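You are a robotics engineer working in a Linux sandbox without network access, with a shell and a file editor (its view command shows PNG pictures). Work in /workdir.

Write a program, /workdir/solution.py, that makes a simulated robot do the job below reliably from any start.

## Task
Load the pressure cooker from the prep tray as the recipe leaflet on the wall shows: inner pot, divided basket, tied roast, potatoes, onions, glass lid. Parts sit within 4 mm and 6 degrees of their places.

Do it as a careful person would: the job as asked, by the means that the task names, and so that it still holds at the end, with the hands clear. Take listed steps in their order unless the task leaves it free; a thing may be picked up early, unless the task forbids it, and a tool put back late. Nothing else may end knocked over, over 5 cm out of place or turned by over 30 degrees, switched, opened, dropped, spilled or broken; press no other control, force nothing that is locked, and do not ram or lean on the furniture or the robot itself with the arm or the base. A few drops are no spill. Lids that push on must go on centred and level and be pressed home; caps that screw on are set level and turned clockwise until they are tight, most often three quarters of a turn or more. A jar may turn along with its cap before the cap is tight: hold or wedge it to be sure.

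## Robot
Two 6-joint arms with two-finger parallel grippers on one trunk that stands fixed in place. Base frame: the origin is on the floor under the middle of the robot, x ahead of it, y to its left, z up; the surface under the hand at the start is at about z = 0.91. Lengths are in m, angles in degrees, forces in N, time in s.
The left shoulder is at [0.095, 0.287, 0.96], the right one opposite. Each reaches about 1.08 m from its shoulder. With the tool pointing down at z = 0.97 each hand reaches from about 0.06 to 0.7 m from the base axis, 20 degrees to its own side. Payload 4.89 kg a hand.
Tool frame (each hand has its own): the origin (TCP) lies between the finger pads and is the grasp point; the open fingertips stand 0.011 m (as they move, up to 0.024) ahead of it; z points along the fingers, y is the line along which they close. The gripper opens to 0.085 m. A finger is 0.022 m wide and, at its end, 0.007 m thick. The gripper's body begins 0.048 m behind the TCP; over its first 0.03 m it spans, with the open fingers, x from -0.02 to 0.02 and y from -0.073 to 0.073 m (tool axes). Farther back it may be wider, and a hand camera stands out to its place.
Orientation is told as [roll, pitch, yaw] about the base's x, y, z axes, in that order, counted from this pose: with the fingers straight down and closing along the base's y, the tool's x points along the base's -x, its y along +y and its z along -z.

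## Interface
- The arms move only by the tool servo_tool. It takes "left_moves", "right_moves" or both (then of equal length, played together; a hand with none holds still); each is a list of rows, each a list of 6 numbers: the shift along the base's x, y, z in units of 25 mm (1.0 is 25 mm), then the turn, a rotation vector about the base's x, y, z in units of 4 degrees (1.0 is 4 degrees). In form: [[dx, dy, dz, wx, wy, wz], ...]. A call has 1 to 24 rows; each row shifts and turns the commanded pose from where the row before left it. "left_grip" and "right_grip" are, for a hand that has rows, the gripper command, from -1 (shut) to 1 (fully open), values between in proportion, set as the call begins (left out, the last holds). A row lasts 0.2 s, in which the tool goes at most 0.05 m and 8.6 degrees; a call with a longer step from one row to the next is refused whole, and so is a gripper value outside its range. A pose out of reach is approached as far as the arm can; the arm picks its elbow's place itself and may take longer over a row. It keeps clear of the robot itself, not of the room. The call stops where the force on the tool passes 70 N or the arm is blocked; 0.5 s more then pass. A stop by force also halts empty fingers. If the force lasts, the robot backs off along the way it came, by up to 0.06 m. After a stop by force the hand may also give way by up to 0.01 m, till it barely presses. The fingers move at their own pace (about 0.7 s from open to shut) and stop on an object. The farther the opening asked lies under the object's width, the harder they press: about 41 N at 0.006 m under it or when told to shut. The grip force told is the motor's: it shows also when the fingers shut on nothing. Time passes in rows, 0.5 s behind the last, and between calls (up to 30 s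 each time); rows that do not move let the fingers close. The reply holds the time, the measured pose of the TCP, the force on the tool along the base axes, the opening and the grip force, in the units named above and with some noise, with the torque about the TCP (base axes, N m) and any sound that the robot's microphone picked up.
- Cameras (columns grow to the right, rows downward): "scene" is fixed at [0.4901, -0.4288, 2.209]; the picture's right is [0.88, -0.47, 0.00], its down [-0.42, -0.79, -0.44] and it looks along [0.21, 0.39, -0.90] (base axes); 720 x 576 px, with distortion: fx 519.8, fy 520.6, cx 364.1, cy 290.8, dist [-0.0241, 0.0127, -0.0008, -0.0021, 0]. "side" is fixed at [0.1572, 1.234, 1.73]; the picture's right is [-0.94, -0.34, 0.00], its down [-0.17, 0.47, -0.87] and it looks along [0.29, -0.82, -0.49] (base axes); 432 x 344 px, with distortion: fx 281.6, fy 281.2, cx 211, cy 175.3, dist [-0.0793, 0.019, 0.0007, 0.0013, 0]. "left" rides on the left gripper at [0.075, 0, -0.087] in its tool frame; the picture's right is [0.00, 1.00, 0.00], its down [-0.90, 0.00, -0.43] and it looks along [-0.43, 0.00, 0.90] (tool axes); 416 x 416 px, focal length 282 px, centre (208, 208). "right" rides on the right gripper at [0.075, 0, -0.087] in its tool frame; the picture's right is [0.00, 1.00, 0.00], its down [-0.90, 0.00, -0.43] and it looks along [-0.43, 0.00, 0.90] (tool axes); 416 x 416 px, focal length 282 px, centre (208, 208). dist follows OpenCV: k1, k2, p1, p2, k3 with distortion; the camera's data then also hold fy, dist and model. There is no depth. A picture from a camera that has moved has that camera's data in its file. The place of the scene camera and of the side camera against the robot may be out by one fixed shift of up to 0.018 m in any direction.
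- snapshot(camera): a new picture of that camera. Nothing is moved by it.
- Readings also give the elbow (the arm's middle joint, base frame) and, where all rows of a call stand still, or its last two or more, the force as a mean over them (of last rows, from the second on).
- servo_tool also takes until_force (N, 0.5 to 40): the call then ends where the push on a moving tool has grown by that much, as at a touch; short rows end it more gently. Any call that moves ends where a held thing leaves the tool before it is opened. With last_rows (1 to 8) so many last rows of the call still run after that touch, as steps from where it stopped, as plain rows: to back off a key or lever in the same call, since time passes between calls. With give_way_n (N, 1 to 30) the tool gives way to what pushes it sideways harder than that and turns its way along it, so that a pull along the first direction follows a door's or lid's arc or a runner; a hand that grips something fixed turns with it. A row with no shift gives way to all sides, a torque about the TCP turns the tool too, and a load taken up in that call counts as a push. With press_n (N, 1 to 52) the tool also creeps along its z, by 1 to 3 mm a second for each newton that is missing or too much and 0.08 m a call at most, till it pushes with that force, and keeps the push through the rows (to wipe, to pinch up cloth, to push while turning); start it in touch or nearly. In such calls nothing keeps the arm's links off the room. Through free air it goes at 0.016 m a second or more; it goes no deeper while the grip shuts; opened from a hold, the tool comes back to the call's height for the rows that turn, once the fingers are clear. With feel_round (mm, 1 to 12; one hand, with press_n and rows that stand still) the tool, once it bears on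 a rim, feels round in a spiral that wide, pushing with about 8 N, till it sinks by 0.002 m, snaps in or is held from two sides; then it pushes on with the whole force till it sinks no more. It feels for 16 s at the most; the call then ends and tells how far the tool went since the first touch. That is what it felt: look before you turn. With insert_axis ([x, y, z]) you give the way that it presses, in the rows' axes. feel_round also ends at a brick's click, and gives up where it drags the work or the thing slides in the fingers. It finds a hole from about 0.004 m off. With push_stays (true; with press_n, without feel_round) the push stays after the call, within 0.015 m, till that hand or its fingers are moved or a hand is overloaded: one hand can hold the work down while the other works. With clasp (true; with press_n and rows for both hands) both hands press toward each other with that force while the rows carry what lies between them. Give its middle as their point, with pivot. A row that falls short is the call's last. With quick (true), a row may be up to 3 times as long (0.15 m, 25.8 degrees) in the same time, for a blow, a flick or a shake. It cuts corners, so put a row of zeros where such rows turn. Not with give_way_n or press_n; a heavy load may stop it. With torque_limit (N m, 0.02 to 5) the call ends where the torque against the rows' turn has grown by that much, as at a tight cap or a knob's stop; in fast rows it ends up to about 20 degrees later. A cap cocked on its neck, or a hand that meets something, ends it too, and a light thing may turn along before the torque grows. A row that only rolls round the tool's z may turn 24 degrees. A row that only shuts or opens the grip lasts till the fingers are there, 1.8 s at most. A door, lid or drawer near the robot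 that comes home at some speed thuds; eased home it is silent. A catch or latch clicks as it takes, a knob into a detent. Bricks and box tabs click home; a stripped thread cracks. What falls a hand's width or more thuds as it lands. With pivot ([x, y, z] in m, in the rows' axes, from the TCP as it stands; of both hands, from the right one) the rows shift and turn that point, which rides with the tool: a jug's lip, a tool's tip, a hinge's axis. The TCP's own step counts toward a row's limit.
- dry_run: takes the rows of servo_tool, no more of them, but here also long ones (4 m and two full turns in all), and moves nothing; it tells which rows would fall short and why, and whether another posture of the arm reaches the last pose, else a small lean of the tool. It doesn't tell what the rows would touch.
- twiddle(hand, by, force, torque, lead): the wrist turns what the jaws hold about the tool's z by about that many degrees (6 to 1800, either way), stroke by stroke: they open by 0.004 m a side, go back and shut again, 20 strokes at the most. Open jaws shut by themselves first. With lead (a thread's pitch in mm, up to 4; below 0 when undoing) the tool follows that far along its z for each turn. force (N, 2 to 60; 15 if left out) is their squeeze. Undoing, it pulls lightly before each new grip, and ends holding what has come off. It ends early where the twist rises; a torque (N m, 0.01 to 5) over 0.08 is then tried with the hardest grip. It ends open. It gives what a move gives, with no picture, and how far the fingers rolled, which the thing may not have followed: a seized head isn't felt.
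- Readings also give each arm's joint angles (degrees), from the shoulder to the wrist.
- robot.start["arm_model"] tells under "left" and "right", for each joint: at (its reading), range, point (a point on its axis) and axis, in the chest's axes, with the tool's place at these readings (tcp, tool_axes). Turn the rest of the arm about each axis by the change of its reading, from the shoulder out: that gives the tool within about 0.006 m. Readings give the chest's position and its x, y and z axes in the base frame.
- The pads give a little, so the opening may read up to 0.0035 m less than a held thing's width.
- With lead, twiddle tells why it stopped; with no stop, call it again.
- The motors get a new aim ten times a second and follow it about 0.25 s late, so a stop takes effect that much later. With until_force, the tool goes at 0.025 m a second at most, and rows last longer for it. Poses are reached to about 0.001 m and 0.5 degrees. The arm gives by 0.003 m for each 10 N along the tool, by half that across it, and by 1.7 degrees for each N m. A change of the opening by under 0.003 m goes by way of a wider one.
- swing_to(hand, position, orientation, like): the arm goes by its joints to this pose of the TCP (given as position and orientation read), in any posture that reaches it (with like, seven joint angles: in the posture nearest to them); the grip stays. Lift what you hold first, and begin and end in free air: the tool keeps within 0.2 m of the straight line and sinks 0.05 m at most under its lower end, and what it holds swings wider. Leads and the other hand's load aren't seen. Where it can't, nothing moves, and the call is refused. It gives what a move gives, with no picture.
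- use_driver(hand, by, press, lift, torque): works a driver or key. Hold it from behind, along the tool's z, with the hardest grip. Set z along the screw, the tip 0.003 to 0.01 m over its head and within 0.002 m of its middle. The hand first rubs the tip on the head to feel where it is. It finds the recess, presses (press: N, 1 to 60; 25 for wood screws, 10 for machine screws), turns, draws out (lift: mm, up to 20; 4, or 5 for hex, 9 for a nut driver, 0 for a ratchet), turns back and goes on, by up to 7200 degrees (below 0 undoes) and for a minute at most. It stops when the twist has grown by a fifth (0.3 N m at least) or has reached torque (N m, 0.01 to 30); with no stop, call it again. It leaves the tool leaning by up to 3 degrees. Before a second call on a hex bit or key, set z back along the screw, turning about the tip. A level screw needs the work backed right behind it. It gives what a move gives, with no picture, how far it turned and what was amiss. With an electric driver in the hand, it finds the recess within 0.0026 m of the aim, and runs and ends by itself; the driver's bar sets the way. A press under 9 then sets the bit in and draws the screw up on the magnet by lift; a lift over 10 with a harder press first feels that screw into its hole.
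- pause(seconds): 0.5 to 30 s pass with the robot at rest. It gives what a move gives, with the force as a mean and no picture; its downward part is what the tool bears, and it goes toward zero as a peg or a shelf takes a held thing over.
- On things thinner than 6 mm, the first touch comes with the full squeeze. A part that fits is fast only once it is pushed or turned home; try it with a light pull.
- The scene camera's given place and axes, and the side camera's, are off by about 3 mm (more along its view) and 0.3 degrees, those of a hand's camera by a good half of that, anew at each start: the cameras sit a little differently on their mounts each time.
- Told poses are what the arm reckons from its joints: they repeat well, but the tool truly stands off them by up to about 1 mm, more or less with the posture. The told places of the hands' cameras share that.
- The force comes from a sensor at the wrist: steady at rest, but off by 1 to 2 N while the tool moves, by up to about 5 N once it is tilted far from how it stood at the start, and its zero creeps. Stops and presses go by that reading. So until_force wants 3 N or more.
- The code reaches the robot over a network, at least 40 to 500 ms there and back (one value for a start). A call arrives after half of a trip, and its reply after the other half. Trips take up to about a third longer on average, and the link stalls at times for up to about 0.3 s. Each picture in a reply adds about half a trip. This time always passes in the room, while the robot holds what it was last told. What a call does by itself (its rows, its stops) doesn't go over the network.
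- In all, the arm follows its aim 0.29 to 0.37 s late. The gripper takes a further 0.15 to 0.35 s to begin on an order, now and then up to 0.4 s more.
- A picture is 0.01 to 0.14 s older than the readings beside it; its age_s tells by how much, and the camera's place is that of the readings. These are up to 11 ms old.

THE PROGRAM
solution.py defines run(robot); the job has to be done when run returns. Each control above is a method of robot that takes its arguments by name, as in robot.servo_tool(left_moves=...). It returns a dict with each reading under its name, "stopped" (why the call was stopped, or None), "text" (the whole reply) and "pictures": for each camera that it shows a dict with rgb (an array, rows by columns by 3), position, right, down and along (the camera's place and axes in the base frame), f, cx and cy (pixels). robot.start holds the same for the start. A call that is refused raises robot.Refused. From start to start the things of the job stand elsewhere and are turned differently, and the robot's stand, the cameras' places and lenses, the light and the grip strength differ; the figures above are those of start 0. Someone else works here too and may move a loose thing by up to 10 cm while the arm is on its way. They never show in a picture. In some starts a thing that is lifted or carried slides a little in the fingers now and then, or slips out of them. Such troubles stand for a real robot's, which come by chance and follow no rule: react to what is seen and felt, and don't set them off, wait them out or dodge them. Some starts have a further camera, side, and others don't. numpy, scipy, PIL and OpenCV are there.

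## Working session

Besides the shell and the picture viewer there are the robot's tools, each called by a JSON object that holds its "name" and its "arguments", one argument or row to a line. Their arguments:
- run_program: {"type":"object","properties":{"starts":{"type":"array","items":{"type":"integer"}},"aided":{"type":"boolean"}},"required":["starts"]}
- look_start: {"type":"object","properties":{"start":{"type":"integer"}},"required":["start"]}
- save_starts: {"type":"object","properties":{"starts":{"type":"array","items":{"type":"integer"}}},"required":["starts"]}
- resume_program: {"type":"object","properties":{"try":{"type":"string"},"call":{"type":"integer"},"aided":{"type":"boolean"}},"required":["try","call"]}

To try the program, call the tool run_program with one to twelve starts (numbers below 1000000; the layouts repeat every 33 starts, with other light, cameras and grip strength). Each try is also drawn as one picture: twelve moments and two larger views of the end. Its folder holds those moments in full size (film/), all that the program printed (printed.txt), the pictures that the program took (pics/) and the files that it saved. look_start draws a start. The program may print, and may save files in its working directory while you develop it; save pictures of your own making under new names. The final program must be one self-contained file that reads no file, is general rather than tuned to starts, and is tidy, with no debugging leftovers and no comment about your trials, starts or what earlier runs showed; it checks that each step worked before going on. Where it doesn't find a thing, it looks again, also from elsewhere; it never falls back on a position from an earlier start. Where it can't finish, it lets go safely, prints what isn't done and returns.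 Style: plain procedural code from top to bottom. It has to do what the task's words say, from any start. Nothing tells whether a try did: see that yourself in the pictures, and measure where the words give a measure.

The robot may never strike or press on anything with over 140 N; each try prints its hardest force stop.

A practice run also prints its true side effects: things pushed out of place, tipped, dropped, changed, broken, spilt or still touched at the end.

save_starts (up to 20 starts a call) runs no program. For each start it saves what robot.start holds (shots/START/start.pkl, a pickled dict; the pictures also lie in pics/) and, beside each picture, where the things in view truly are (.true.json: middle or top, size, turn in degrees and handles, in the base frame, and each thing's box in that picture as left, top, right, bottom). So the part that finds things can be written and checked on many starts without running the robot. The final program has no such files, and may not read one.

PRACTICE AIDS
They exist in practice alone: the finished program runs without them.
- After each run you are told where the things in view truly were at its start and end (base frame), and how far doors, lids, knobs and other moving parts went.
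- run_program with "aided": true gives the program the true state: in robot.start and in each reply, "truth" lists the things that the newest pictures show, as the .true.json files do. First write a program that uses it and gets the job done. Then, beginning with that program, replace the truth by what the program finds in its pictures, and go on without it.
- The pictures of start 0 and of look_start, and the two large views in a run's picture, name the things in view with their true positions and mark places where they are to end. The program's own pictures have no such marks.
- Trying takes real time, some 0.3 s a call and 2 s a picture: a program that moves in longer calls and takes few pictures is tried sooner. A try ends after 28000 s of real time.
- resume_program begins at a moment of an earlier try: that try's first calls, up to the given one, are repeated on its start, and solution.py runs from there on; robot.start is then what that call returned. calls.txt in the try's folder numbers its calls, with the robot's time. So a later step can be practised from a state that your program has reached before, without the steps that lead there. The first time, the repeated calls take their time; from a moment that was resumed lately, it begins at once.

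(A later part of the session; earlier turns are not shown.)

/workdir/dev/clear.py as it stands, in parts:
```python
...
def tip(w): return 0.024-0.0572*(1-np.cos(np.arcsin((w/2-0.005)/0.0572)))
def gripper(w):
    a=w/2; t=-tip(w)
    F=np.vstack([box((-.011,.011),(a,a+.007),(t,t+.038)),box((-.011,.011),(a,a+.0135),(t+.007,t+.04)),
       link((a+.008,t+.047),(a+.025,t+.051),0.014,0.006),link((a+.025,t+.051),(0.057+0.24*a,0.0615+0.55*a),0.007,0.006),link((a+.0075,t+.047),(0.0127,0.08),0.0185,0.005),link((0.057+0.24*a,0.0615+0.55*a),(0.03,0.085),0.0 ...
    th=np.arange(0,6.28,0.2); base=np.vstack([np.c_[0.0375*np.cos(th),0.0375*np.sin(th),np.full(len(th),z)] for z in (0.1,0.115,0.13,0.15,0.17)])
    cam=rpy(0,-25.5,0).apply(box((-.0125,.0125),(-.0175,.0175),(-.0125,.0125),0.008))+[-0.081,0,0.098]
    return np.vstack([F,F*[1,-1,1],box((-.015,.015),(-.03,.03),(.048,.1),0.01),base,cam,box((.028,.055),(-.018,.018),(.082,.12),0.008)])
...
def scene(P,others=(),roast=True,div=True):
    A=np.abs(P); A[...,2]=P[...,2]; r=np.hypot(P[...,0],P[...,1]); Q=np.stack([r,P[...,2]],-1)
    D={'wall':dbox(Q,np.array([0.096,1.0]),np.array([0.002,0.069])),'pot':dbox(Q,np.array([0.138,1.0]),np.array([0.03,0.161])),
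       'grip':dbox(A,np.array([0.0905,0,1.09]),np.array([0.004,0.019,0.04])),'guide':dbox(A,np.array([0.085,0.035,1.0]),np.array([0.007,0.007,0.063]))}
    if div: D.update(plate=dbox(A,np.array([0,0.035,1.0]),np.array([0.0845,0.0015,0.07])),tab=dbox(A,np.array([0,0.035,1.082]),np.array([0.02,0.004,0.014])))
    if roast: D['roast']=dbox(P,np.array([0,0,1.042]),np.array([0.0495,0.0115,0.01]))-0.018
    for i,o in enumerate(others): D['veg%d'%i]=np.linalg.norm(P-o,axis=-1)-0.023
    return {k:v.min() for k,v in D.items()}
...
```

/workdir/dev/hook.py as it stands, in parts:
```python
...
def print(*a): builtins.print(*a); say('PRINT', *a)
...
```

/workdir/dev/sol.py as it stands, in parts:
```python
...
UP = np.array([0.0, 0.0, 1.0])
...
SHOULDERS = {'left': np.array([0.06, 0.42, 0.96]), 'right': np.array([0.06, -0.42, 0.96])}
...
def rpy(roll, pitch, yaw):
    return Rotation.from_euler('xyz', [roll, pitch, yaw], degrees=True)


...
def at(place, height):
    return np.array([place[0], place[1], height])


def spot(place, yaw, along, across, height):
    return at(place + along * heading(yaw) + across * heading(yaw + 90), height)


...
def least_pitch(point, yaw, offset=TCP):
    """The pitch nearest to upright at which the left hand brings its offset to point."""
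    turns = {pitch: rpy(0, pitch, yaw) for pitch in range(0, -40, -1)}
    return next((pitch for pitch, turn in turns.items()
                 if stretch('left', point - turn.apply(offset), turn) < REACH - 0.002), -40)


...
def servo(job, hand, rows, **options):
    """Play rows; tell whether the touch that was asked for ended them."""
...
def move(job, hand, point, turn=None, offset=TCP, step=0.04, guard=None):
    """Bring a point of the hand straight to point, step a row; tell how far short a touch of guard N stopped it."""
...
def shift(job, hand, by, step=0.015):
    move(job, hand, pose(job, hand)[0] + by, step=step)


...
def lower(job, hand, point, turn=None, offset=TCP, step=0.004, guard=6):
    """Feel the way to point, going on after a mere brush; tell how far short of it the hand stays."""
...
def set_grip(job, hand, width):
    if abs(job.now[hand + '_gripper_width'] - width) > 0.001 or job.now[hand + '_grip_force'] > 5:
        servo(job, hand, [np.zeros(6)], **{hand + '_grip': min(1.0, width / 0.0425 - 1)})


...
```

```bash
cd /workdir && python3 - <<'E'
import sys; sys.path.insert(0,'dev')
from clear import *
G=gripper(0.05)
for along in (0.033,0.04,-0.033,-0.04):
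  for pit in (-15,-10,-5,0,5):
    W=rpy(0,pit,0).apply(G+[0,0,tip(0.05)])+[along,0,1.065]
    d=scene(W,roast=False); print(along,pit,{k:round(float(v*1000),1) for k,v in d.items() if v<0.01})
E
python3 - <<'E'
import sys; sys.path.insert(0,'/workdir/dev')
from sol import *
for x,y in ((0.866,0.06),(0.866,0.46),(0.8,0.1),(0.75,0.2)):
    print(x,y,[least_pitch(np.array([x+a,y,1.065]),0,-0.02*UP) for a in (0.035,-0.035)])
E
```

```text
0.033 -15 {'plate': -0.5, 'tab': -3.0}
0.033 -10 {'plate': -0.0, 'tab': -2.6}
0.033 -5 {'plate': 1.0, 'tab': -0.5}
0.033 0 {'plate': 1.5, 'tab': 2.0}
0.033 5 {'pot': 9.7, 'plate': 1.0, 'tab': 2.4}
0.04 -15 {'plate': -0.5, 'tab': 0.6}
0.04 -10 {'plate': -0.0, 'tab': 3.3}
0.04 -5 {'plate': 1.0, 'tab': 6.3}
0.04 0 {'plate': 1.5, 'tab': 9.0}
0.04 5 {'pot': 3.0, 'plate': 1.0, 'tab': 9.3}
-0.033 -15 {'pot': -20.2, 'plate': -0.5, 'tab': 2.4}
-0.033 -10 {'pot': -10.9, 'plate': -0.0, 'tab': 2.4}
-0.033 -5 {'pot': -2.2, 'plate': 1.0, 'tab': 2.4}
-0.033 0 {'pot': 5.7, 'plate': 1.5, 'tab': 2.0}
-0.033 5 {'plate': 1.0, 'tab': -0.5}
-0.04 -15 {'pot': -17.7, 'grip': 9.6, 'plate': -0.5, 'tab': 9.4}
-0.04 -10 {'pot': -10.9, 'plate': -0.0, 'tab': 9.2}
-0.04 -5 {'pot': -2.2, 'plate': 1.0, 'tab': 9.3}
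-0.04 0 {'pot': 5.7, 'plate': 1.5, 'tab': 9.0}
-0.04 5 {'plate': 1.0, 'tab': 6.3}
0.866 0.06 [-18, -5]
0.866 0.46 [-3, 0]
0.8 0.1 [-2, 0]
0.75 0.2 [0, 0]
```

```bash
cd /workdir && cat > dev/x6.py <<'E'

def run(robot):
    job = SimpleNamespace(robot=robot, now=robot.start, hand='left', hold=None, surveys=0, leads={}, cooker=None,
                          turns={hand: rpy(*robot.start[hand + '_orientation']) for hand in SHOULDERS}, mounts={}, counter={})
    def truth():
        t = robot.snapshot(camera='left')['truth']; t = t if isinstance(t, list) else t['things']
        return {x['name']: x for x in t}
    T = truth(); c = np.array(T['pressure cooker']['centre']); yaw = T['roasting basket']['yaw'] + 90
    def see(tag):
        T = truth(); r = job.now
        print(tag, ((np.array(r['left_position']) - at(c, 0)) * 1000).round(1).tolist(), r['left_force'], r['left_gripper_width'], r['left_grip_force'],
              [(n[:5], ((np.array(T[n]['centre']) - at(c, 0)) * 1000).round().tolist(), T[n]['yaw'], T[n]['tilt']) for n in ('inner pot', 'roasting basket', 'tied roast') if n in T])
        return T
    T = see('start')
    for force, by in ((5, 0.005), (10, 0.005), (18, 0.005)):
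        p = np.array(T['tied roast']['centre']); b = np.array(T['roasting basket']['centre'])
        by = by * np.sign(b[1] - p[1] + 1e-4)
        move(job, 'left', at(p, 1.15), rpy(0, 0, yaw)); set_grip(job, 'left', 0.016)
        move(job, 'left', at(p, 1.102), step=0.015)
        move(job, 'left', at(p, 1.08), step=0.002, guard=3); see('touch')
        servo(job, 'left', np.zeros((6, 6)), press_n=force); see('pressed %d' % force)
        servo(job, 'left', [np.r_[0, by / 0.025 / 5, 0, 0, 0, 0]] * 5 + [np.zeros(6)] * 2, press_n=force); see('dragged')
        shift(job, 'left', 0.03 * UP); T = see('off')
E
cat dev/sol.py dev/x6.py > solution.py
```

```text
(no output)
```

{"name": "resume_program", "arguments": {
  "try": "028_start38",
  "call": 177,
  "aided": true
}}

```text
start 38: the program ran to its end; ended at 467 s after 33 calls; force stops 0; side effects: none; picture: runs/030_start38/film.png
truly, at the start (base frame, m): inner pot middle [0.48, 0.715, 0.992], turned -82.0 degrees; roasting basket middle [0.465, 0.345, 0.979], turned -90.0 degrees; basket divider middle [0.465, 0.205, 0.955], turned -90.0 degrees; basket divider middle [0.465, 0.16, 0.955], turned -90.0 degrees; tied roast middle [0.465, 0.087, 0.942], turned 2.0 degrees; red potato middle [0.42, 0.003, 0.935], turned -90.0 degrees; white onion middle [0.51, 0.003, 0.936], turned -90.0 degrees; red potato middle [0.453, -0.185, 0.931], turned 40.0 degrees; white onion middle [0.458, -0.077, 0.936], turned -81.0 degrees; glass lid middle [0.755, 0.656, 0.935], turned -90.0 degrees; plus key middle [0.607, 0.321, 1.068], slid to -0.0 (shut 0.0, open 0.002); minus key middle [0.61, 0.409, 1.068], slid to -0.0 (shut 0.0, open 0.002); prep tray middle [0.465, 0.175, 0.921], turned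 -90.0 degrees; rice paddle middle [0.618, -0.063, 0.915], turned -87.0 degrees; steam key middle [0.607, 0.329, 1.022], slid to -0.0 (shut 0.0, open 0.002); meat key middle [0.608, 0.365, 1.022], slid to -0.0 (shut 0.0, open 0.002)
truly, at the end (base frame, m): inner pot middle [0.767, 0.36, 1.078], turned -92.0 degrees; roasting basket middle [0.767, 0.361, 1.065], turned -91.0 degrees; basket divider middle [0.768, 0.396, 1.055], turned -91.0 degrees; basket divider middle [0.767, 0.325, 1.055], turned -91.0 degrees; tied roast middle [0.769, 0.357, 1.042], turned -1.0 degrees; red potato middle [0.42, 0.003, 0.935], turned -90.0 degrees; white onion middle [0.51, 0.003, 0.936], turned -90.0 degrees; red potato middle [0.453, -0.185, 0.931], turned 40.0 degrees; white onion middle [0.458, -0.077, 0.936], turned -81.0 degrees; glass lid middle [0.755, 0.656, 0.935], turned -90.0 degrees; pressure cooker middle [0.765, 0.36, 1.031], turned -92.0 degrees; meat key middle [0.608, 0.365, 1.022], slid to -0.0 (shut 0.0, open 0.002); rice key middle [0.61, 0.401, 1.022], slid to -0.0 (shut 0.0, open 0.002); steam key middle [0.607, 0.329, 1.022], slid to -0.0 (shut 0.0, open 0.002); slow key middle [0.608, 0.365, 0.993], slid to -0.0 (shut 0.0, open 0.002); sear key middle [0.61, 0.401, 0.993], slid to -0.0 (shut 0.0, open 0.002)
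truly, parts that move: plus key slides from 0 (shut) to 2 (open) mm: -0 at the start, -0 to -0 on the way, -0 at the end; minus key slides from 0 (shut) to 2 (open) mm: -0 at the start, -0 to -0 on the way, -0 at the end; steam key slides from 0 (shut) to 2 (open) mm: -0 at the start, -0 to -0 on the way, -0 at the end; meat key slides from 0 (shut) to 2 (open) mm: -0 at the start, -0 to -0 on the way, -0 at the end; rice key slides from 0 (shut) to 2 (open) mm: -0 at the start, -0 to -0 on the way, -0 at the end; warm key slides from 0 (shut) to 2 (open) mm: -0 at the start, -0 to -0 on the way, -0 at the end; sear key slides from 0 (shut) to 2 (open) mm: -0 at the start, -0 to -0 on the way, -0 at the end; box near outer flap turns from 0 (shut) to 150 (open) degrees: 6.4 at the start, 6.4 to 6.4 on the way, 6.4 at the end
start [-9.2, 0.0, 1219.9] [0.4, 0.4, -0.9] 0.0848 0.1 [('inner', [2.0, 0.0, 1078.0], -92.0, 0), ('roast', [2.0, 1.0, 1065.0], -91.0, 0), ('tied ', [3.0, -4.0, 1042.0], -1.0, 0)]
touch [3.0, -4.0, 1094.2] [0.5, 0.9, 1.6] 0.0164 0.5 [('inner', [2.0, 0.0, 1078.0], -92.0, 0), ('roast', [2.0, 1.0, 1065.0], -91.0, 0), ('tied ', [3.0, -4.0, 1042.0], -1.0, 0)]
pressed 5 [3.0, -4.5, 1093.9] [0.6, 1.1, 4.3] 0.0164 0.9 [('inner', [2.0, 0.0, 1078.0], -92.0, 0), ('roast', [2.0, 1.0, 1065.0], -91.0, 0), ('tied ', [3.0, -4.0, 1042.0], -1.0, 0)]
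dragged [2.9, -0.4, 1094.0] [-0.9, -1.1, 4.8] 0.0164 0.9 [('inner', [2.0, 0.0, 1078.0], -92.0, 0), ('roast', [2.0, 1.0, 1065.0], -91.0, 0), ('tied ', [3.0, -3.0, 1042.0], -1.0, 3)]
off [2.6, 0.1, 1121.4] [0.6, -0.1, -0.1] 0.016 0.0 [('inner', [2.0, 0.0, 1078.0], -92.0, 0), ('roast', [2.0, 1.0, 1065.0], -91.0, 0), ('tied ', [3.0, -4.0, 1042.0], -1.0, 0)]
touch [3.5, -3.8, 1094.4] [0.2, 0.0, 0.5] 0.016 0.3 [('inner', [2.0, 0.0, 1078.0], -92.0, 0), ('roast', [2.0, 1.0, 1065.0], -91.0, 0), ('tied ', [3.0, -4.0, 1042.0], -1.0, 0)]
pressed 10 [2.9, -3.8, 1092.9] [1.8, 1.0, 10.3] 0.0164 0.6 [('inner', [2.0, 0.0, 1078.0], -92.0, 0), ('roast', [2.0, 1.0, 1065.0], -91.0, 0), ('tied ', [3.0, -4.0, 1041.0], -1.0, 0)]
dragged [3.1, -0.1, 1092.8] [1.8, -3.5, 10.0] 0.0168 2.7 [('inner', [2.0, 0.0, 1078.0], -92.0, 0), ('roast', [2.0, 1.0, 1065.0], -91.0, 0), ('tied ', [3.0, -2.0, 1041.0], -1.0, 3)]
off [3.0, 1.3, 1117.7] [0.9, 0.5, -0.2] 0.016 0.1 [('inner', [2.0, 0.0, 1078.0], -92.0, 0), ('roast', [2.0, 1.0, 1065.0], -91.0, 0), ('tied ', [3.0, -3.0, 1042.0], -1.0, 0)]
touch [3.2, -3.3, 1094.4] [0.1, 0.1, 1.2] 0.016 0.3 [('inner', [2.0, 0.0, 1078.0], -92.0, 0), ('roast', [2.0, 1.0, 1065.0], -91.0, 0), ('tied ', [3.0, -3.0, 1042.0], -1.0, 0)]
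pressed 18 [2.6, -3.5, 1091.8] [-2.9, -0.2, 18.0] 0.0164 1.1 [('inner', [2.0, 0.0, 1078.0], -92.0, 0), ('roast', [2.0, 1.0, 1065.0], -91.0, 0), ('tied ', [3.0, -3.0, 1041.0], -1.0, 0)]
dragged [2.8, -0.8, 1091.5] [-2.2, -5.4, 16.7] 0.0172 3.6 [('inner', [2.0, 0.0, 1078.0], -92.0, 0), ('roast', [2.0, 1.0, 1065.0], -91.0, 0), ('tied ', [4.0, -2.0, 1041.0], -1.0, 1)]
off [3.2, 2.0, 1112.7] [0.4, 0.5, -0.6] 0.016 0.1 [('inner', [2.0, 0.0, 1078.0], -92.0, 0), ('roast', [2.0, 1.0, 1065.0], -91.0, 0), ('tied ', [4.0, -3.0, 1042.0], -1.0, 0)]
```

```bash
cd /workdir && python3 - <<'E'
s=open('dev/x6.py').read()
i=s.index("    for force, by in")
s=s[:i]+'''    for force, by, spin in ((8, 0.010, 0), (8, 0.010, 90), (14, 0.012, 0), (14, 0.012, 90)):
        p = np.array(T['tied roast']['centre']); b = np.array(T['roasting basket']['centre'])
        by = by * np.sign(b[1] - p[1] + 1e-4)
        move(job, 'left', at(p, 1.15), rpy(0, 0, yaw + spin)); set_grip(job, 'left', 0.016)
        move(job, 'left', at(p, 1.102), step=0.015)
        move(job, 'left', at(p, 1.08), step=0.002, guard=3)
        servo(job, 'left', np.zeros((6, 6)), press_n=force)
        for k in range(2):
            servo(job, 'left', [np.r_[0, by / 0.025 / 10, 0, 0, 0, 0]] * 5 + [np.zeros(6)] * 2, press_n=force); see('dragged %d %d' % (force, spin))
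        shift(job, 'left', 0.03 * UP); T = see('off')
'''
s=s.replace("for n in ('inner pot', 'roasting basket', 'tied roast')","for n in ('roasting basket', 'tied roast')")
open('dev/x6.py','w').write(s)
E
cat dev/sol.py dev/x6.py > solution.py
```

```text
(no output)
```

{"name": "resume_program", "arguments": {
  "try": "028_start38",
  "call": 177,
  "aided": true
}}

```text
start 38: the program ran to its end; ended at 499 s after 43 calls; force stops 0; side effects: none; picture: runs/031_start38/film.png
truly, at the start (base frame, m): inner pot middle [0.48, 0.715, 0.992], turned -82.0 degrees; roasting basket middle [0.465, 0.345, 0.979], turned -90.0 degrees; basket divider middle [0.465, 0.205, 0.955], turned -90.0 degrees; basket divider middle [0.465, 0.16, 0.955], turned -90.0 degrees; tied roast middle [0.465, 0.087, 0.942], turned 2.0 degrees; red potato middle [0.42, 0.003, 0.935], turned -90.0 degrees; white onion middle [0.51, 0.003, 0.936], turned -90.0 degrees; red potato middle [0.453, -0.185, 0.931], turned 40.0 degrees; white onion middle [0.458, -0.077, 0.936], turned -81.0 degrees; glass lid middle [0.755, 0.656, 0.935], turned -90.0 degrees; plus key middle [0.607, 0.321, 1.068], slid to -0.0 (shut 0.0, open 0.002); minus key middle [0.61, 0.409, 1.068], slid to -0.0 (shut 0.0, open 0.002); prep tray middle [0.465, 0.175, 0.921], turned -90.0 degrees; rice paddle middle [0.618, -0.063, 0.915], turned -87.0 degrees; steam key middle [0.607, 0.329, 1.022], slid to -0.0 (shut 0.0, open 0.002); meat key middle [0.608, 0.365, 1.022], slid to -0.0 (shut 0.0, open 0.002)
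truly, at the end (base frame, m): inner pot middle [0.767, 0.36, 1.078], turned -92.0 degrees; roasting basket middle [0.767, 0.361, 1.065], turned -91.0 degrees; basket divider middle [0.768, 0.396, 1.055], turned -91.0 degrees; basket divider middle [0.766, 0.325, 1.055], turned -91.0 degrees; tied roast middle [0.768, 0.358, 1.042], turned -1.0 degrees; red potato middle [0.42, 0.003, 0.935], turned -90.0 degrees; white onion middle [0.51, 0.003, 0.936], turned -90.0 degrees; red potato middle [0.453, -0.185, 0.931], turned 40.0 degrees; white onion middle [0.458, -0.077, 0.936], turned -81.0 degrees; glass lid middle [0.755, 0.656, 0.935], turned -90.0 degrees; pressure cooker middle [0.765, 0.36, 1.031], turned -92.0 degrees; meat key middle [0.608, 0.365, 1.022], slid to -0.0 (shut 0.0, open 0.002); rice key middle [0.61, 0.401, 1.022], slid to -0.0 (shut 0.0, open 0.002); steam key middle [0.607, 0.329, 1.022], slid to -0.0 (shut 0.0, open 0.002); slow key middle [0.608, 0.365, 0.993], slid to -0.0 (shut 0.0, open 0.002); sear key middle [0.61, 0.401, 0.993], slid to -0.0 (shut 0.0, open 0.002)
truly, parts that move: plus key slides from 0 (shut) to 2 (open) mm: -0 at the start, -0 to -0 on the way, -0 at the end; minus key slides from 0 (shut) to 2 (open) mm: -0 at the start, -0 to -0 on the way, -0 at the end; steam key slides from 0 (shut) to 2 (open) mm: -0 at the start, -0 to -0 on the way, -0 at the end; meat key slides from 0 (shut) to 2 (open) mm: -0 at the start, -0 to -0 on the way, -0 at the end; rice key slides from 0 (shut) to 2 (open) mm: -0 at the start, -0 to -0 on the way, -0 at the end; slow key slides from 0 (shut) to 2 (open) mm: -0 at the start, -0 to -0 on the way, -0 at the end; warm key slides from 0 (shut) to 2 (open) mm: -0 at the start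, -0 to -0 on the way, -0 at the end; sear key slides from 0 (shut) to 2 (open) mm: -0 at the start, -0 to -0 on the way, -0 at the end
start [-9.2, 0.0, 1219.9] [0.4, 0.4, -0.9] 0.0848 0.1 [('roast', [2.0, 1.0, 1065.0], -91.0, 0), ('tied ', [3.0, -4.0, 1042.0], -1.0, 0)]
dragged 8 0 [2.8, -1.0, 1093.0] [0.2, -3.0, 7.6] 0.0168 1.8 [('roast', [2.0, 1.0, 1065.0], -91.0, 0), ('tied ', [3.0, -3.0, 1041.0], -1.0, 2)]
dragged 8 0 [2.8, 3.6, 1094.1] [0.9, -2.6, 8.2] 0.0164 1.5 [('roast', [2.0, 1.0, 1065.0], -91.0, 0), ('tied ', [3.0, 0.0, 1042.0], -2.0, 6)]
off [2.9, 5.4, 1119.4] [0.7, -0.3, -0.3] 0.016 0.1 [('roast', [2.0, 1.0, 1065.0], -91.0, 0), ('tied ', [3.0, -3.0, 1042.0], -1.0, 0)]
dragged 8 90 [2.6, 0.8, 1094.1] [0.3, -2.5, 7.8] 0.016 0.1 [('roast', [2.0, 1.0, 1065.0], -91.0, 0), ('tied ', [3.0, -1.0, 1041.0], -1.0, 4)]
dragged 8 90 [2.3, 5.5, 1094.9] [1.5, -2.1, 8.5] 0.016 0.2 [('roast', [2.0, 1.0, 1065.0], -91.0, 0), ('tied ', [3.0, 1.0, 1042.0], -1.0, 8)]
off [2.6, 6.9, 1120.1] [0.4, 0.2, -1.3] 0.016 0.2 [('roast', [2.0, 1.0, 1065.0], -91.0, 0), ('tied ', [3.0, -3.0, 1042.0], -1.0, 0)]
dragged 14 0 [2.8, 0.9, 1092.3] [-0.2, -4.7, 14.1] 0.0168 2.8 [('roast', [2.0, 1.0, 1065.0], -91.0, 0), ('tied ', [3.0, -1.0, 1041.0], -1.0, 3)]
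dragged 14 0 [2.8, 7.6, 1093.5] [0.7, -1.9, 14.8] 0.0168 1.8 [('roast', [2.0, 1.0, 1065.0], -91.0, 0), ('tied ', [3.0, 3.0, 1042.0], -1.0, 10)]
off [2.9, 8.8, 1116.3] [0.1, 0.5, 0.0] 0.016 0.1 [('roast', [2.0, 1.0, 1065.0], -91.0, 0), ('tied ', [3.0, -2.0, 1042.0], -1.0, 0)]
dragged 14 90 [2.9, 2.2, 1093.3] [0.8, -4.0, 14.2] 0.0164 0.9 [('roast', [2.0, 1.0, 1065.0], -91.0, 0), ('tied ', [3.0, 0.0, 1041.0], -1.0, 4)]
dragged 14 90 [2.9, 8.1, 1094.6] [0.7, -2.4, 14.4] 0.0164 0.7 [('roast', [2.0, 1.0, 1065.0], -91.0, 0), ('tied ', [3.0, 3.0, 1042.0], -1.0, 11)]
off [2.9, 10.0, 1117.2] [0.2, 0.4, 0.0] 0.016 0.1 [('roast', [2.0, 1.0, 1065.0], -91.0, 0), ('tied ', [3.0, -2.0, 1042.0], -1.0, 0)]
```

```bash
cd /workdir && python3 - <<'E'
s=open('dev/x6.py').read()
i=s.index("    for force, by, spin in")
s=s[:i]+'''    b = np.array(T['roasting basket']['centre'])
    for force, by in ((6, -0.012), (12, -0.013)):
        p = np.array(T['tied roast']['centre']) + [0, 0.001, 0]
        move(job, 'left', at(p, 1.15), rpy(0, 0, yaw)); set_grip(job, 'left', 0.004)
        move(job, 'left', at(p, 1.102), step=0.015)
        move(job, 'left', at(p, 1.08), step=0.002, guard=3)
        servo(job, 'left', np.zeros((6, 6)), press_n=force)
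        for k in range(2):
            servo(job, 'left', [np.r_[0, by / 0.025 / 10, 0, 0, 0, 0]] * 5 + [np.zeros(6)] * 2, press_n=force); see('dragged %d' % force)
        shift(job, 'left', 0.03 * UP); T = see('off')
    for along in (0.04, -0.04):
        p = spot(b, yaw, along, 0, 1.14)
        move(job, 'left', p, rpy(0, 0, yaw)); set_grip(job, 'left', 0.05)
        move(job, 'left', at(p, 1.1), step=0.015)
        move(job, 'left', at(p, 1.08), step=0.002, guard=5); see('touch')
        for w in (0.0465, 0.043):
            set_grip(job, 'left', w); see('shut')
        set_grip(job, 'left', 0.048)
        shift(job, 'left', 0.05 * UP); T = see('off')
'''
open('dev/x6.py','w').write(s)
E
cat dev/sol.py dev/x6.py > solution.py
```

```text
(no output)
```

{"name": "resume_program", "arguments": {
  "try": "028_start38",
  "call": 177,
  "aided": true
}}

```text
start 38: the program ran to its end; ended at 493 s after 47 calls; force stops 0; side effects: none; picture: runs/032_start38/film.png
truly, at the start (base frame, m): inner pot middle [0.48, 0.715, 0.992], turned -82.0 degrees; roasting basket middle [0.465, 0.345, 0.979], turned -90.0 degrees; basket divider middle [0.465, 0.205, 0.955], turned -90.0 degrees; basket divider middle [0.465, 0.16, 0.955], turned -90.0 degrees; tied roast middle [0.465, 0.087, 0.942], turned 2.0 degrees; red potato middle [0.42, 0.003, 0.935], turned -90.0 degrees; white onion middle [0.51, 0.003, 0.936], turned -90.0 degrees; red potato middle [0.453, -0.185, 0.931], turned 40.0 degrees; white onion middle [0.458, -0.077, 0.936], turned -81.0 degrees; glass lid middle [0.755, 0.656, 0.935], turned -90.0 degrees; plus key middle [0.607, 0.321, 1.068], slid to -0.0 (shut 0.0, open 0.002); minus key middle [0.61, 0.409,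 1.068], slid to -0.0 (shut 0.0, open 0.002); prep tray middle [0.465, 0.175, 0.921], turned -90.0 degrees; rice paddle middle [0.618, -0.063, 0.915], turned -87.0 degrees; steam key middle [0.607, 0.329, 1.022], slid to -0.0 (shut 0.0, open 0.002); meat key middle [0.608, 0.365, 1.022], slid to -0.0 (shut 0.0, open 0.002)
truly, at the end (base frame, m): inner pot middle [0.767, 0.359, 1.078], turned -92.0 degrees; roasting basket middle [0.767, 0.36, 1.065], turned -92.0 degrees; basket divider middle [0.768, 0.394, 1.055], turned -92.0 degrees; basket divider middle [0.766, 0.326, 1.055], turned -92.0 degrees; tied roast middle [0.768, 0.357, 1.042], turned -2.0 degrees; red potato middle [0.42, 0.003, 0.935], turned -90.0 degrees; white onion middle [0.51, 0.003, 0.936], turned -90.0 degrees; red potato middle [0.453, -0.185, 0.931], turned 40.0 degrees; white onion middle [0.458, -0.077, 0.936], turned -81.0 degrees; glass lid middle [0.755, 0.656, 0.935], turned -90.0 degrees; pressure cooker middle [0.765, 0.36, 1.031], turned -92.0 degrees; meat key middle [0.608, 0.365, 1.022], slid to -0.0 (shut 0.0, open 0.002); rice key middle [0.61, 0.401, 1.022], slid to -0.0 (shut 0.0, open 0.002); steam key middle [0.607, 0.329, 1.022], slid to -0.0 (shut 0.0, open 0.002); slow key middle [0.608, 0.365, 0.993], slid to -0.0 (shut 0.0, open 0.002); sear key middle [0.61, 0.401, 0.993], slid to -0.0 (shut 0.0, open 0.002)
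truly, parts that move: plus key slides from 0 (shut) to 2 (open) mm: -0 at the start, -0 to -0 on the way, -0 at the end; minus key slides from 0 (shut) to 2 (open) mm: -0 at the start, -0 to -0 on the way, -0 at the end; steam key slides from 0 (shut) to 2 (open) mm: -0 at the start, -0 to -0 on the way, -0 at the end; meat key slides from 0 (shut) to 2 (open) mm: -0 at the start, -0 to -0 on the way, -0 at the end; rice key slides from 0 (shut) to 2 (open) mm: -0 at the start, -0 to -0 on the way, -0 at the end; slow key slides from 0 (shut) to 2 (open) mm: -0 at the start, -0 to -0 on the way, -0 at the end; warm key slides from 0 (shut) to 2 (open) mm: -0 at the start, -0 to -0 on the way, -0 at the end; sear key slides from 0 (shut) to 2 (open) mm: -0 at the start, -0 to -0 on the way, -0 at the end
start [-9.2, 0.0, 1219.9] [0.4, 0.4, -0.9] 0.0848 0.1 [('roast', [2.0, 1.0, 1065.0], -91.0, 0), ('tied ', [3.0, -4.0, 1042.0], -1.0, 0)]
dragged 6 [3.0, -9.1, 1093.3] [0.4, 1.6, 5.8] 0.0041 0.1 [('roast', [2.0, 1.0, 1065.0], -91.0, 0), ('tied ', [3.0, -4.0, 1041.0], -1.0, 0)]
dragged 6 [2.7, -14.3, 1093.2] [-0.4, 4.2, 6.2] 0.0043 1.4 [('roast', [2.0, 1.0, 1065.0], -91.0, 0), ('tied ', [3.0, -4.0, 1041.0], -1.0, 0)]
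off [2.8, -15.5, 1120.2] [0.5, 0.4, 0.0] 0.0041 0.1 [('roast', [2.0, 1.0, 1065.0], -91.0, 0), ('tied ', [3.0, -4.0, 1042.0], -1.0, 0)]
dragged 12 [2.6, -7.5, 1092.3] [-1.7, 5.3, 11.6] 0.0028 1.9 [('roast', [2.0, 0.0, 1065.0], -91.0, 0), ('tied ', [3.0, -5.0, 1041.0], -1.0, 0)]
dragged 12 [2.3, -14.1, 1092.3] [-1.6, 6.0, 11.3] 0.0048 2.3 [('roast', [2.0, -1.0, 1065.0], -91.0, 0), ('tied ', [3.0, -6.0, 1041.0], -1.0, 0)]
off [3.1, -16.0, 1116.6] [0.1, 0.2, -0.1] 0.0041 0.1 [('roast', [2.0, -1.0, 1065.0], -91.0, 0), ('tied ', [3.0, -6.0, 1042.0], -1.0, 0)]
touch [41.8, -0.3, 1084.1] [-0.6, -0.3, 1.4] 0.0504 0.0 [('roast', [2.0, -1.0, 1065.0], -91.0, 0), ('tied ', [3.0, -6.0, 1042.0], -1.0, 0)]
shut [41.7, -0.4, 1084.5] [0.3, -0.2, 2.6] 0.0463 0.1 [('roast', [2.0, -1.0, 1065.0], -91.0, 0), ('tied ', [3.0, -6.0, 1042.0], -1.0, 0)]
shut [41.7, -0.9, 1084.7] [0.0, -0.8, 2.8] 0.0435 1.0 [('roast', [2.0, -1.0, 1065.0], -91.0, 0), ('tied ', [3.0, -5.0, 1042.0], -1.0, 0)]
off [41.7, -0.1, 1133.7] [-0.3, 0.6, 0.4] 0.0476 0.0 [('roast', [2.0, -1.0, 1065.0], -91.0, 0), ('tied ', [3.0, -5.0, 1042.0], -1.0, 0)]
touch [-37.9, 1.3, 1083.8] [0.1, 0.3, 1.7] 0.05 0.2 [('roast', [2.0, -1.0, 1065.0], -91.0, 0), ('tied ', [3.0, -5.0, 1042.0], -1.0, 0)]
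shut [-38.1, 1.5, 1084.5] [-0.2, 0.4, 1.6] 0.0468 0.4 [('roast', [2.0, -1.0, 1065.0], -91.0, 0), ('tied ', [3.0, -5.0, 1042.0], -1.0, 0)]
shut [-37.4, 1.4, 1084.7] [-0.6, -0.3, 3.0] 0.0433 0.8 [('roast', [2.0, 0.0, 1065.0], -92.0, 0), ('tied ', [3.0, -3.0, 1042.0], -2.0, 0)]
off [-37.8, 1.5, 1133.4] [0.0, 0.5, -0.7] 0.0484 0.1 [('roast', [2.0, 0.0, 1065.0], -92.0, 0), ('tied ', [3.0, -3.0, 1042.0], -2.0, 0)]
```

```bash
cd /workdir && python3 - <<'E'
s=open('dev/x6.py').read()
i=s.index("    for force, by in")
s=s[:i]+'''    for along, pitch in ((0.04, -8), (-0.036, 0)):
        p = spot(b, yaw, along, 0, 1.12); tips = -0.0203 * UP
        move(job, 'left', p, rpy(0, pitch, yaw), tips); set_grip(job, 'left', 0.05)
        move(job, 'left', at(p, 1.08), offset=tips, step=0.015)
        lower(job, 'left', at(p, 1.0625), offset=tips, step=0.002, guard=5); see('touch')
        for w in (0.04, 0.034):
            set_grip(job, 'left', w); see('shut')
        set_grip(job, 'left', 0.048)
        shift(job, 'left', 0.05 * UP); T = see('off')
'''
open('dev/x6.py','w').write(s)
E
cat dev/sol.py dev/x6.py > solution.py
```

```text
(no output)
```

{"name": "resume_program", "arguments": {
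  "try": "028_start38",
  "call": 177,
  "aided": true
}}

```text
start 38: the program ran to its end; ended at 460 s after 26 calls; force stops 0; side effects: none; picture: runs/033_start38/film.png
truly, at the start (base frame, m): inner pot middle [0.48, 0.715, 0.992], turned -82.0 degrees; roasting basket middle [0.465, 0.345, 0.979], turned -90.0 degrees; basket divider middle [0.465, 0.205, 0.955], turned -90.0 degrees; basket divider middle [0.465, 0.16, 0.955], turned -90.0 degrees; tied roast middle [0.465, 0.087, 0.942], turned 2.0 degrees; red potato middle [0.42, 0.003, 0.935], turned -90.0 degrees; white onion middle [0.51, 0.003, 0.936], turned -90.0 degrees; red potato middle [0.453, -0.185, 0.931], turned 40.0 degrees; white onion middle [0.458, -0.077, 0.936], turned -81.0 degrees; glass lid middle [0.755, 0.656, 0.935], turned -90.0 degrees; plus key middle [0.607, 0.321, 1.068], slid to -0.0 (shut 0.0, open 0.002); minus key middle [0.61, 0.409, 1.068], slid to -0.0 (shut 0.0, open 0.002); prep tray middle [0.465, 0.175, 0.921], turned -90.0 degrees; rice paddle middle [0.618, -0.063, 0.915], turned -87.0 degrees; steam key middle [0.607, 0.329, 1.022], slid to -0.0 (shut 0.0, open 0.002); meat key middle [0.608, 0.365, 1.022], slid to -0.0 (shut 0.0, open 0.002)
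truly, at the end (base frame, m): inner pot middle [0.767, 0.36, 1.078], turned -92.0 degrees; roasting basket middle [0.767, 0.361, 1.065], turned -91.0 degrees; basket divider middle [0.768, 0.396, 1.055], turned -91.0 degrees; basket divider middle [0.766, 0.325, 1.055], turned -91.0 degrees; tied roast middle [0.768, 0.36, 1.042], turned -1.0 degrees; red potato middle [0.42, 0.003, 0.935], turned -90.0 degrees; white onion middle [0.51, 0.003, 0.936], turned -90.0 degrees; red potato middle [0.453, -0.185, 0.931], turned 40.0 degrees; white onion middle [0.458, -0.077, 0.936], turned -81.0 degrees; glass lid middle [0.755, 0.656, 0.935], turned -90.0 degrees; pressure cooker middle [0.765, 0.36, 1.031], turned -92.0 degrees; meat key middle [0.608, 0.365, 1.022], slid to -0.0 (shut 0.0, open 0.002); rice key middle [0.61, 0.401, 1.022], slid to -0.0 (shut 0.0, open 0.002); steam key middle [0.607, 0.329, 1.022], slid to -0.0 (shut 0.0, open 0.002); slow key middle [0.608, 0.365, 0.993], slid to -0.0 (shut 0.0, open 0.002); sear key middle [0.61, 0.401, 0.993], slid to -0.0 (shut 0.0, open 0.002)
truly, parts that move: plus key slides from 0 (shut) to 2 (open) mm: -0 at the start, -0 to -0 on the way, -0 at the end; minus key slides from 0 (shut) to 2 (open) mm: -0 at the start, -0 to -0 on the way, -0 at the end; steam key slides from 0 (shut) to 2 (open) mm: -0 at the start, -0 to -0 on the way, -0 at the end; meat key slides from 0 (shut) to 2 (open) mm: -0 at the start, -0 to -0 on the way, -0 at the end; rice key slides from 0 (shut) to 2 (open) mm: -0 at the start, -0 to -0 on the way, -0 at the end; slow key slides from 0 (shut) to 2 (open) mm: -0 at the start, -0 to -0 on the way, -0 at the end; warm key slides from 0 (shut) to 2 (open) mm: -0 at the start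, -0 to -0 on the way, -0 at the end; sear key slides from 0 (shut) to 2 (open) mm: -0 at the start, -0 to -0 on the way, -0 at the end
start [-9.2, 0.0, 1219.9] [0.4, 0.4, -0.9] 0.0848 0.1 [('roast', [2.0, 1.0, 1065.0], -91.0, 0), ('tied ', [3.0, -4.0, 1042.0], -1.0, 0)]
touch [38.8, 0.0, 1084.5] [0.5, 0.5, 4.1] 0.05 0.5 [('roast', [2.0, 1.0, 1065.0], -91.0, 0), ('tied ', [3.0, -4.0, 1042.0], -1.0, 0)]
shut [38.6, -0.8, 1085.4] [0.3, -0.9, 5.9] 0.0407 1.5 [('roast', [2.0, 1.0, 1065.0], -91.0, 0), ('tied ', [3.0, -1.0, 1042.0], 0.0, 0)]
shut [38.4, -0.7, 1085.9] [1.1, -1.0, 6.6] 0.0356 5.1 [('roast', [2.0, 1.0, 1065.0], -91.0, 0), ('tied ', [3.0, -1.0, 1041.0], 0.0, 0)]
off [38.0, 0.0, 1132.9] [0.5, 0.0, 0.3] 0.0484 0.0 [('roast', [2.0, 1.0, 1065.0], -91.0, 0), ('tied ', [3.0, -1.0, 1042.0], 0.0, 0)]
touch [-33.6, 1.6, 1083.8] [0.9, 0.8, 1.7] 0.0508 0.3 [('roast', [2.0, 1.0, 1065.0], -91.0, 0), ('tied ', [3.0, -1.0, 1042.0], 0.0, 0)]
shut [-33.8, 1.3, 1084.4] [1.2, -0.2, 4.7] 0.0407 0.4 [('roast', [2.0, 1.0, 1065.0], -91.0, 0), ('tied ', [3.0, -1.0, 1042.0], 0.0, 0)]
shut [-33.9, 0.9, 1085.4] [-1.8, -1.5, 5.0] 0.0349 1.9 [('roast', [2.0, 1.0, 1065.0], -91.0, 0), ('tied ', [3.0, 0.0, 1041.0], -1.0, 0)]
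off [-33.4, 1.5, 1133.1] [1.0, 0.3, -0.9] 0.0476 0.0 [('roast', [2.0, 1.0, 1065.0], -91.0, 0), ('tied ', [3.0, 0.0, 1042.0], -1.0, 0)]
```

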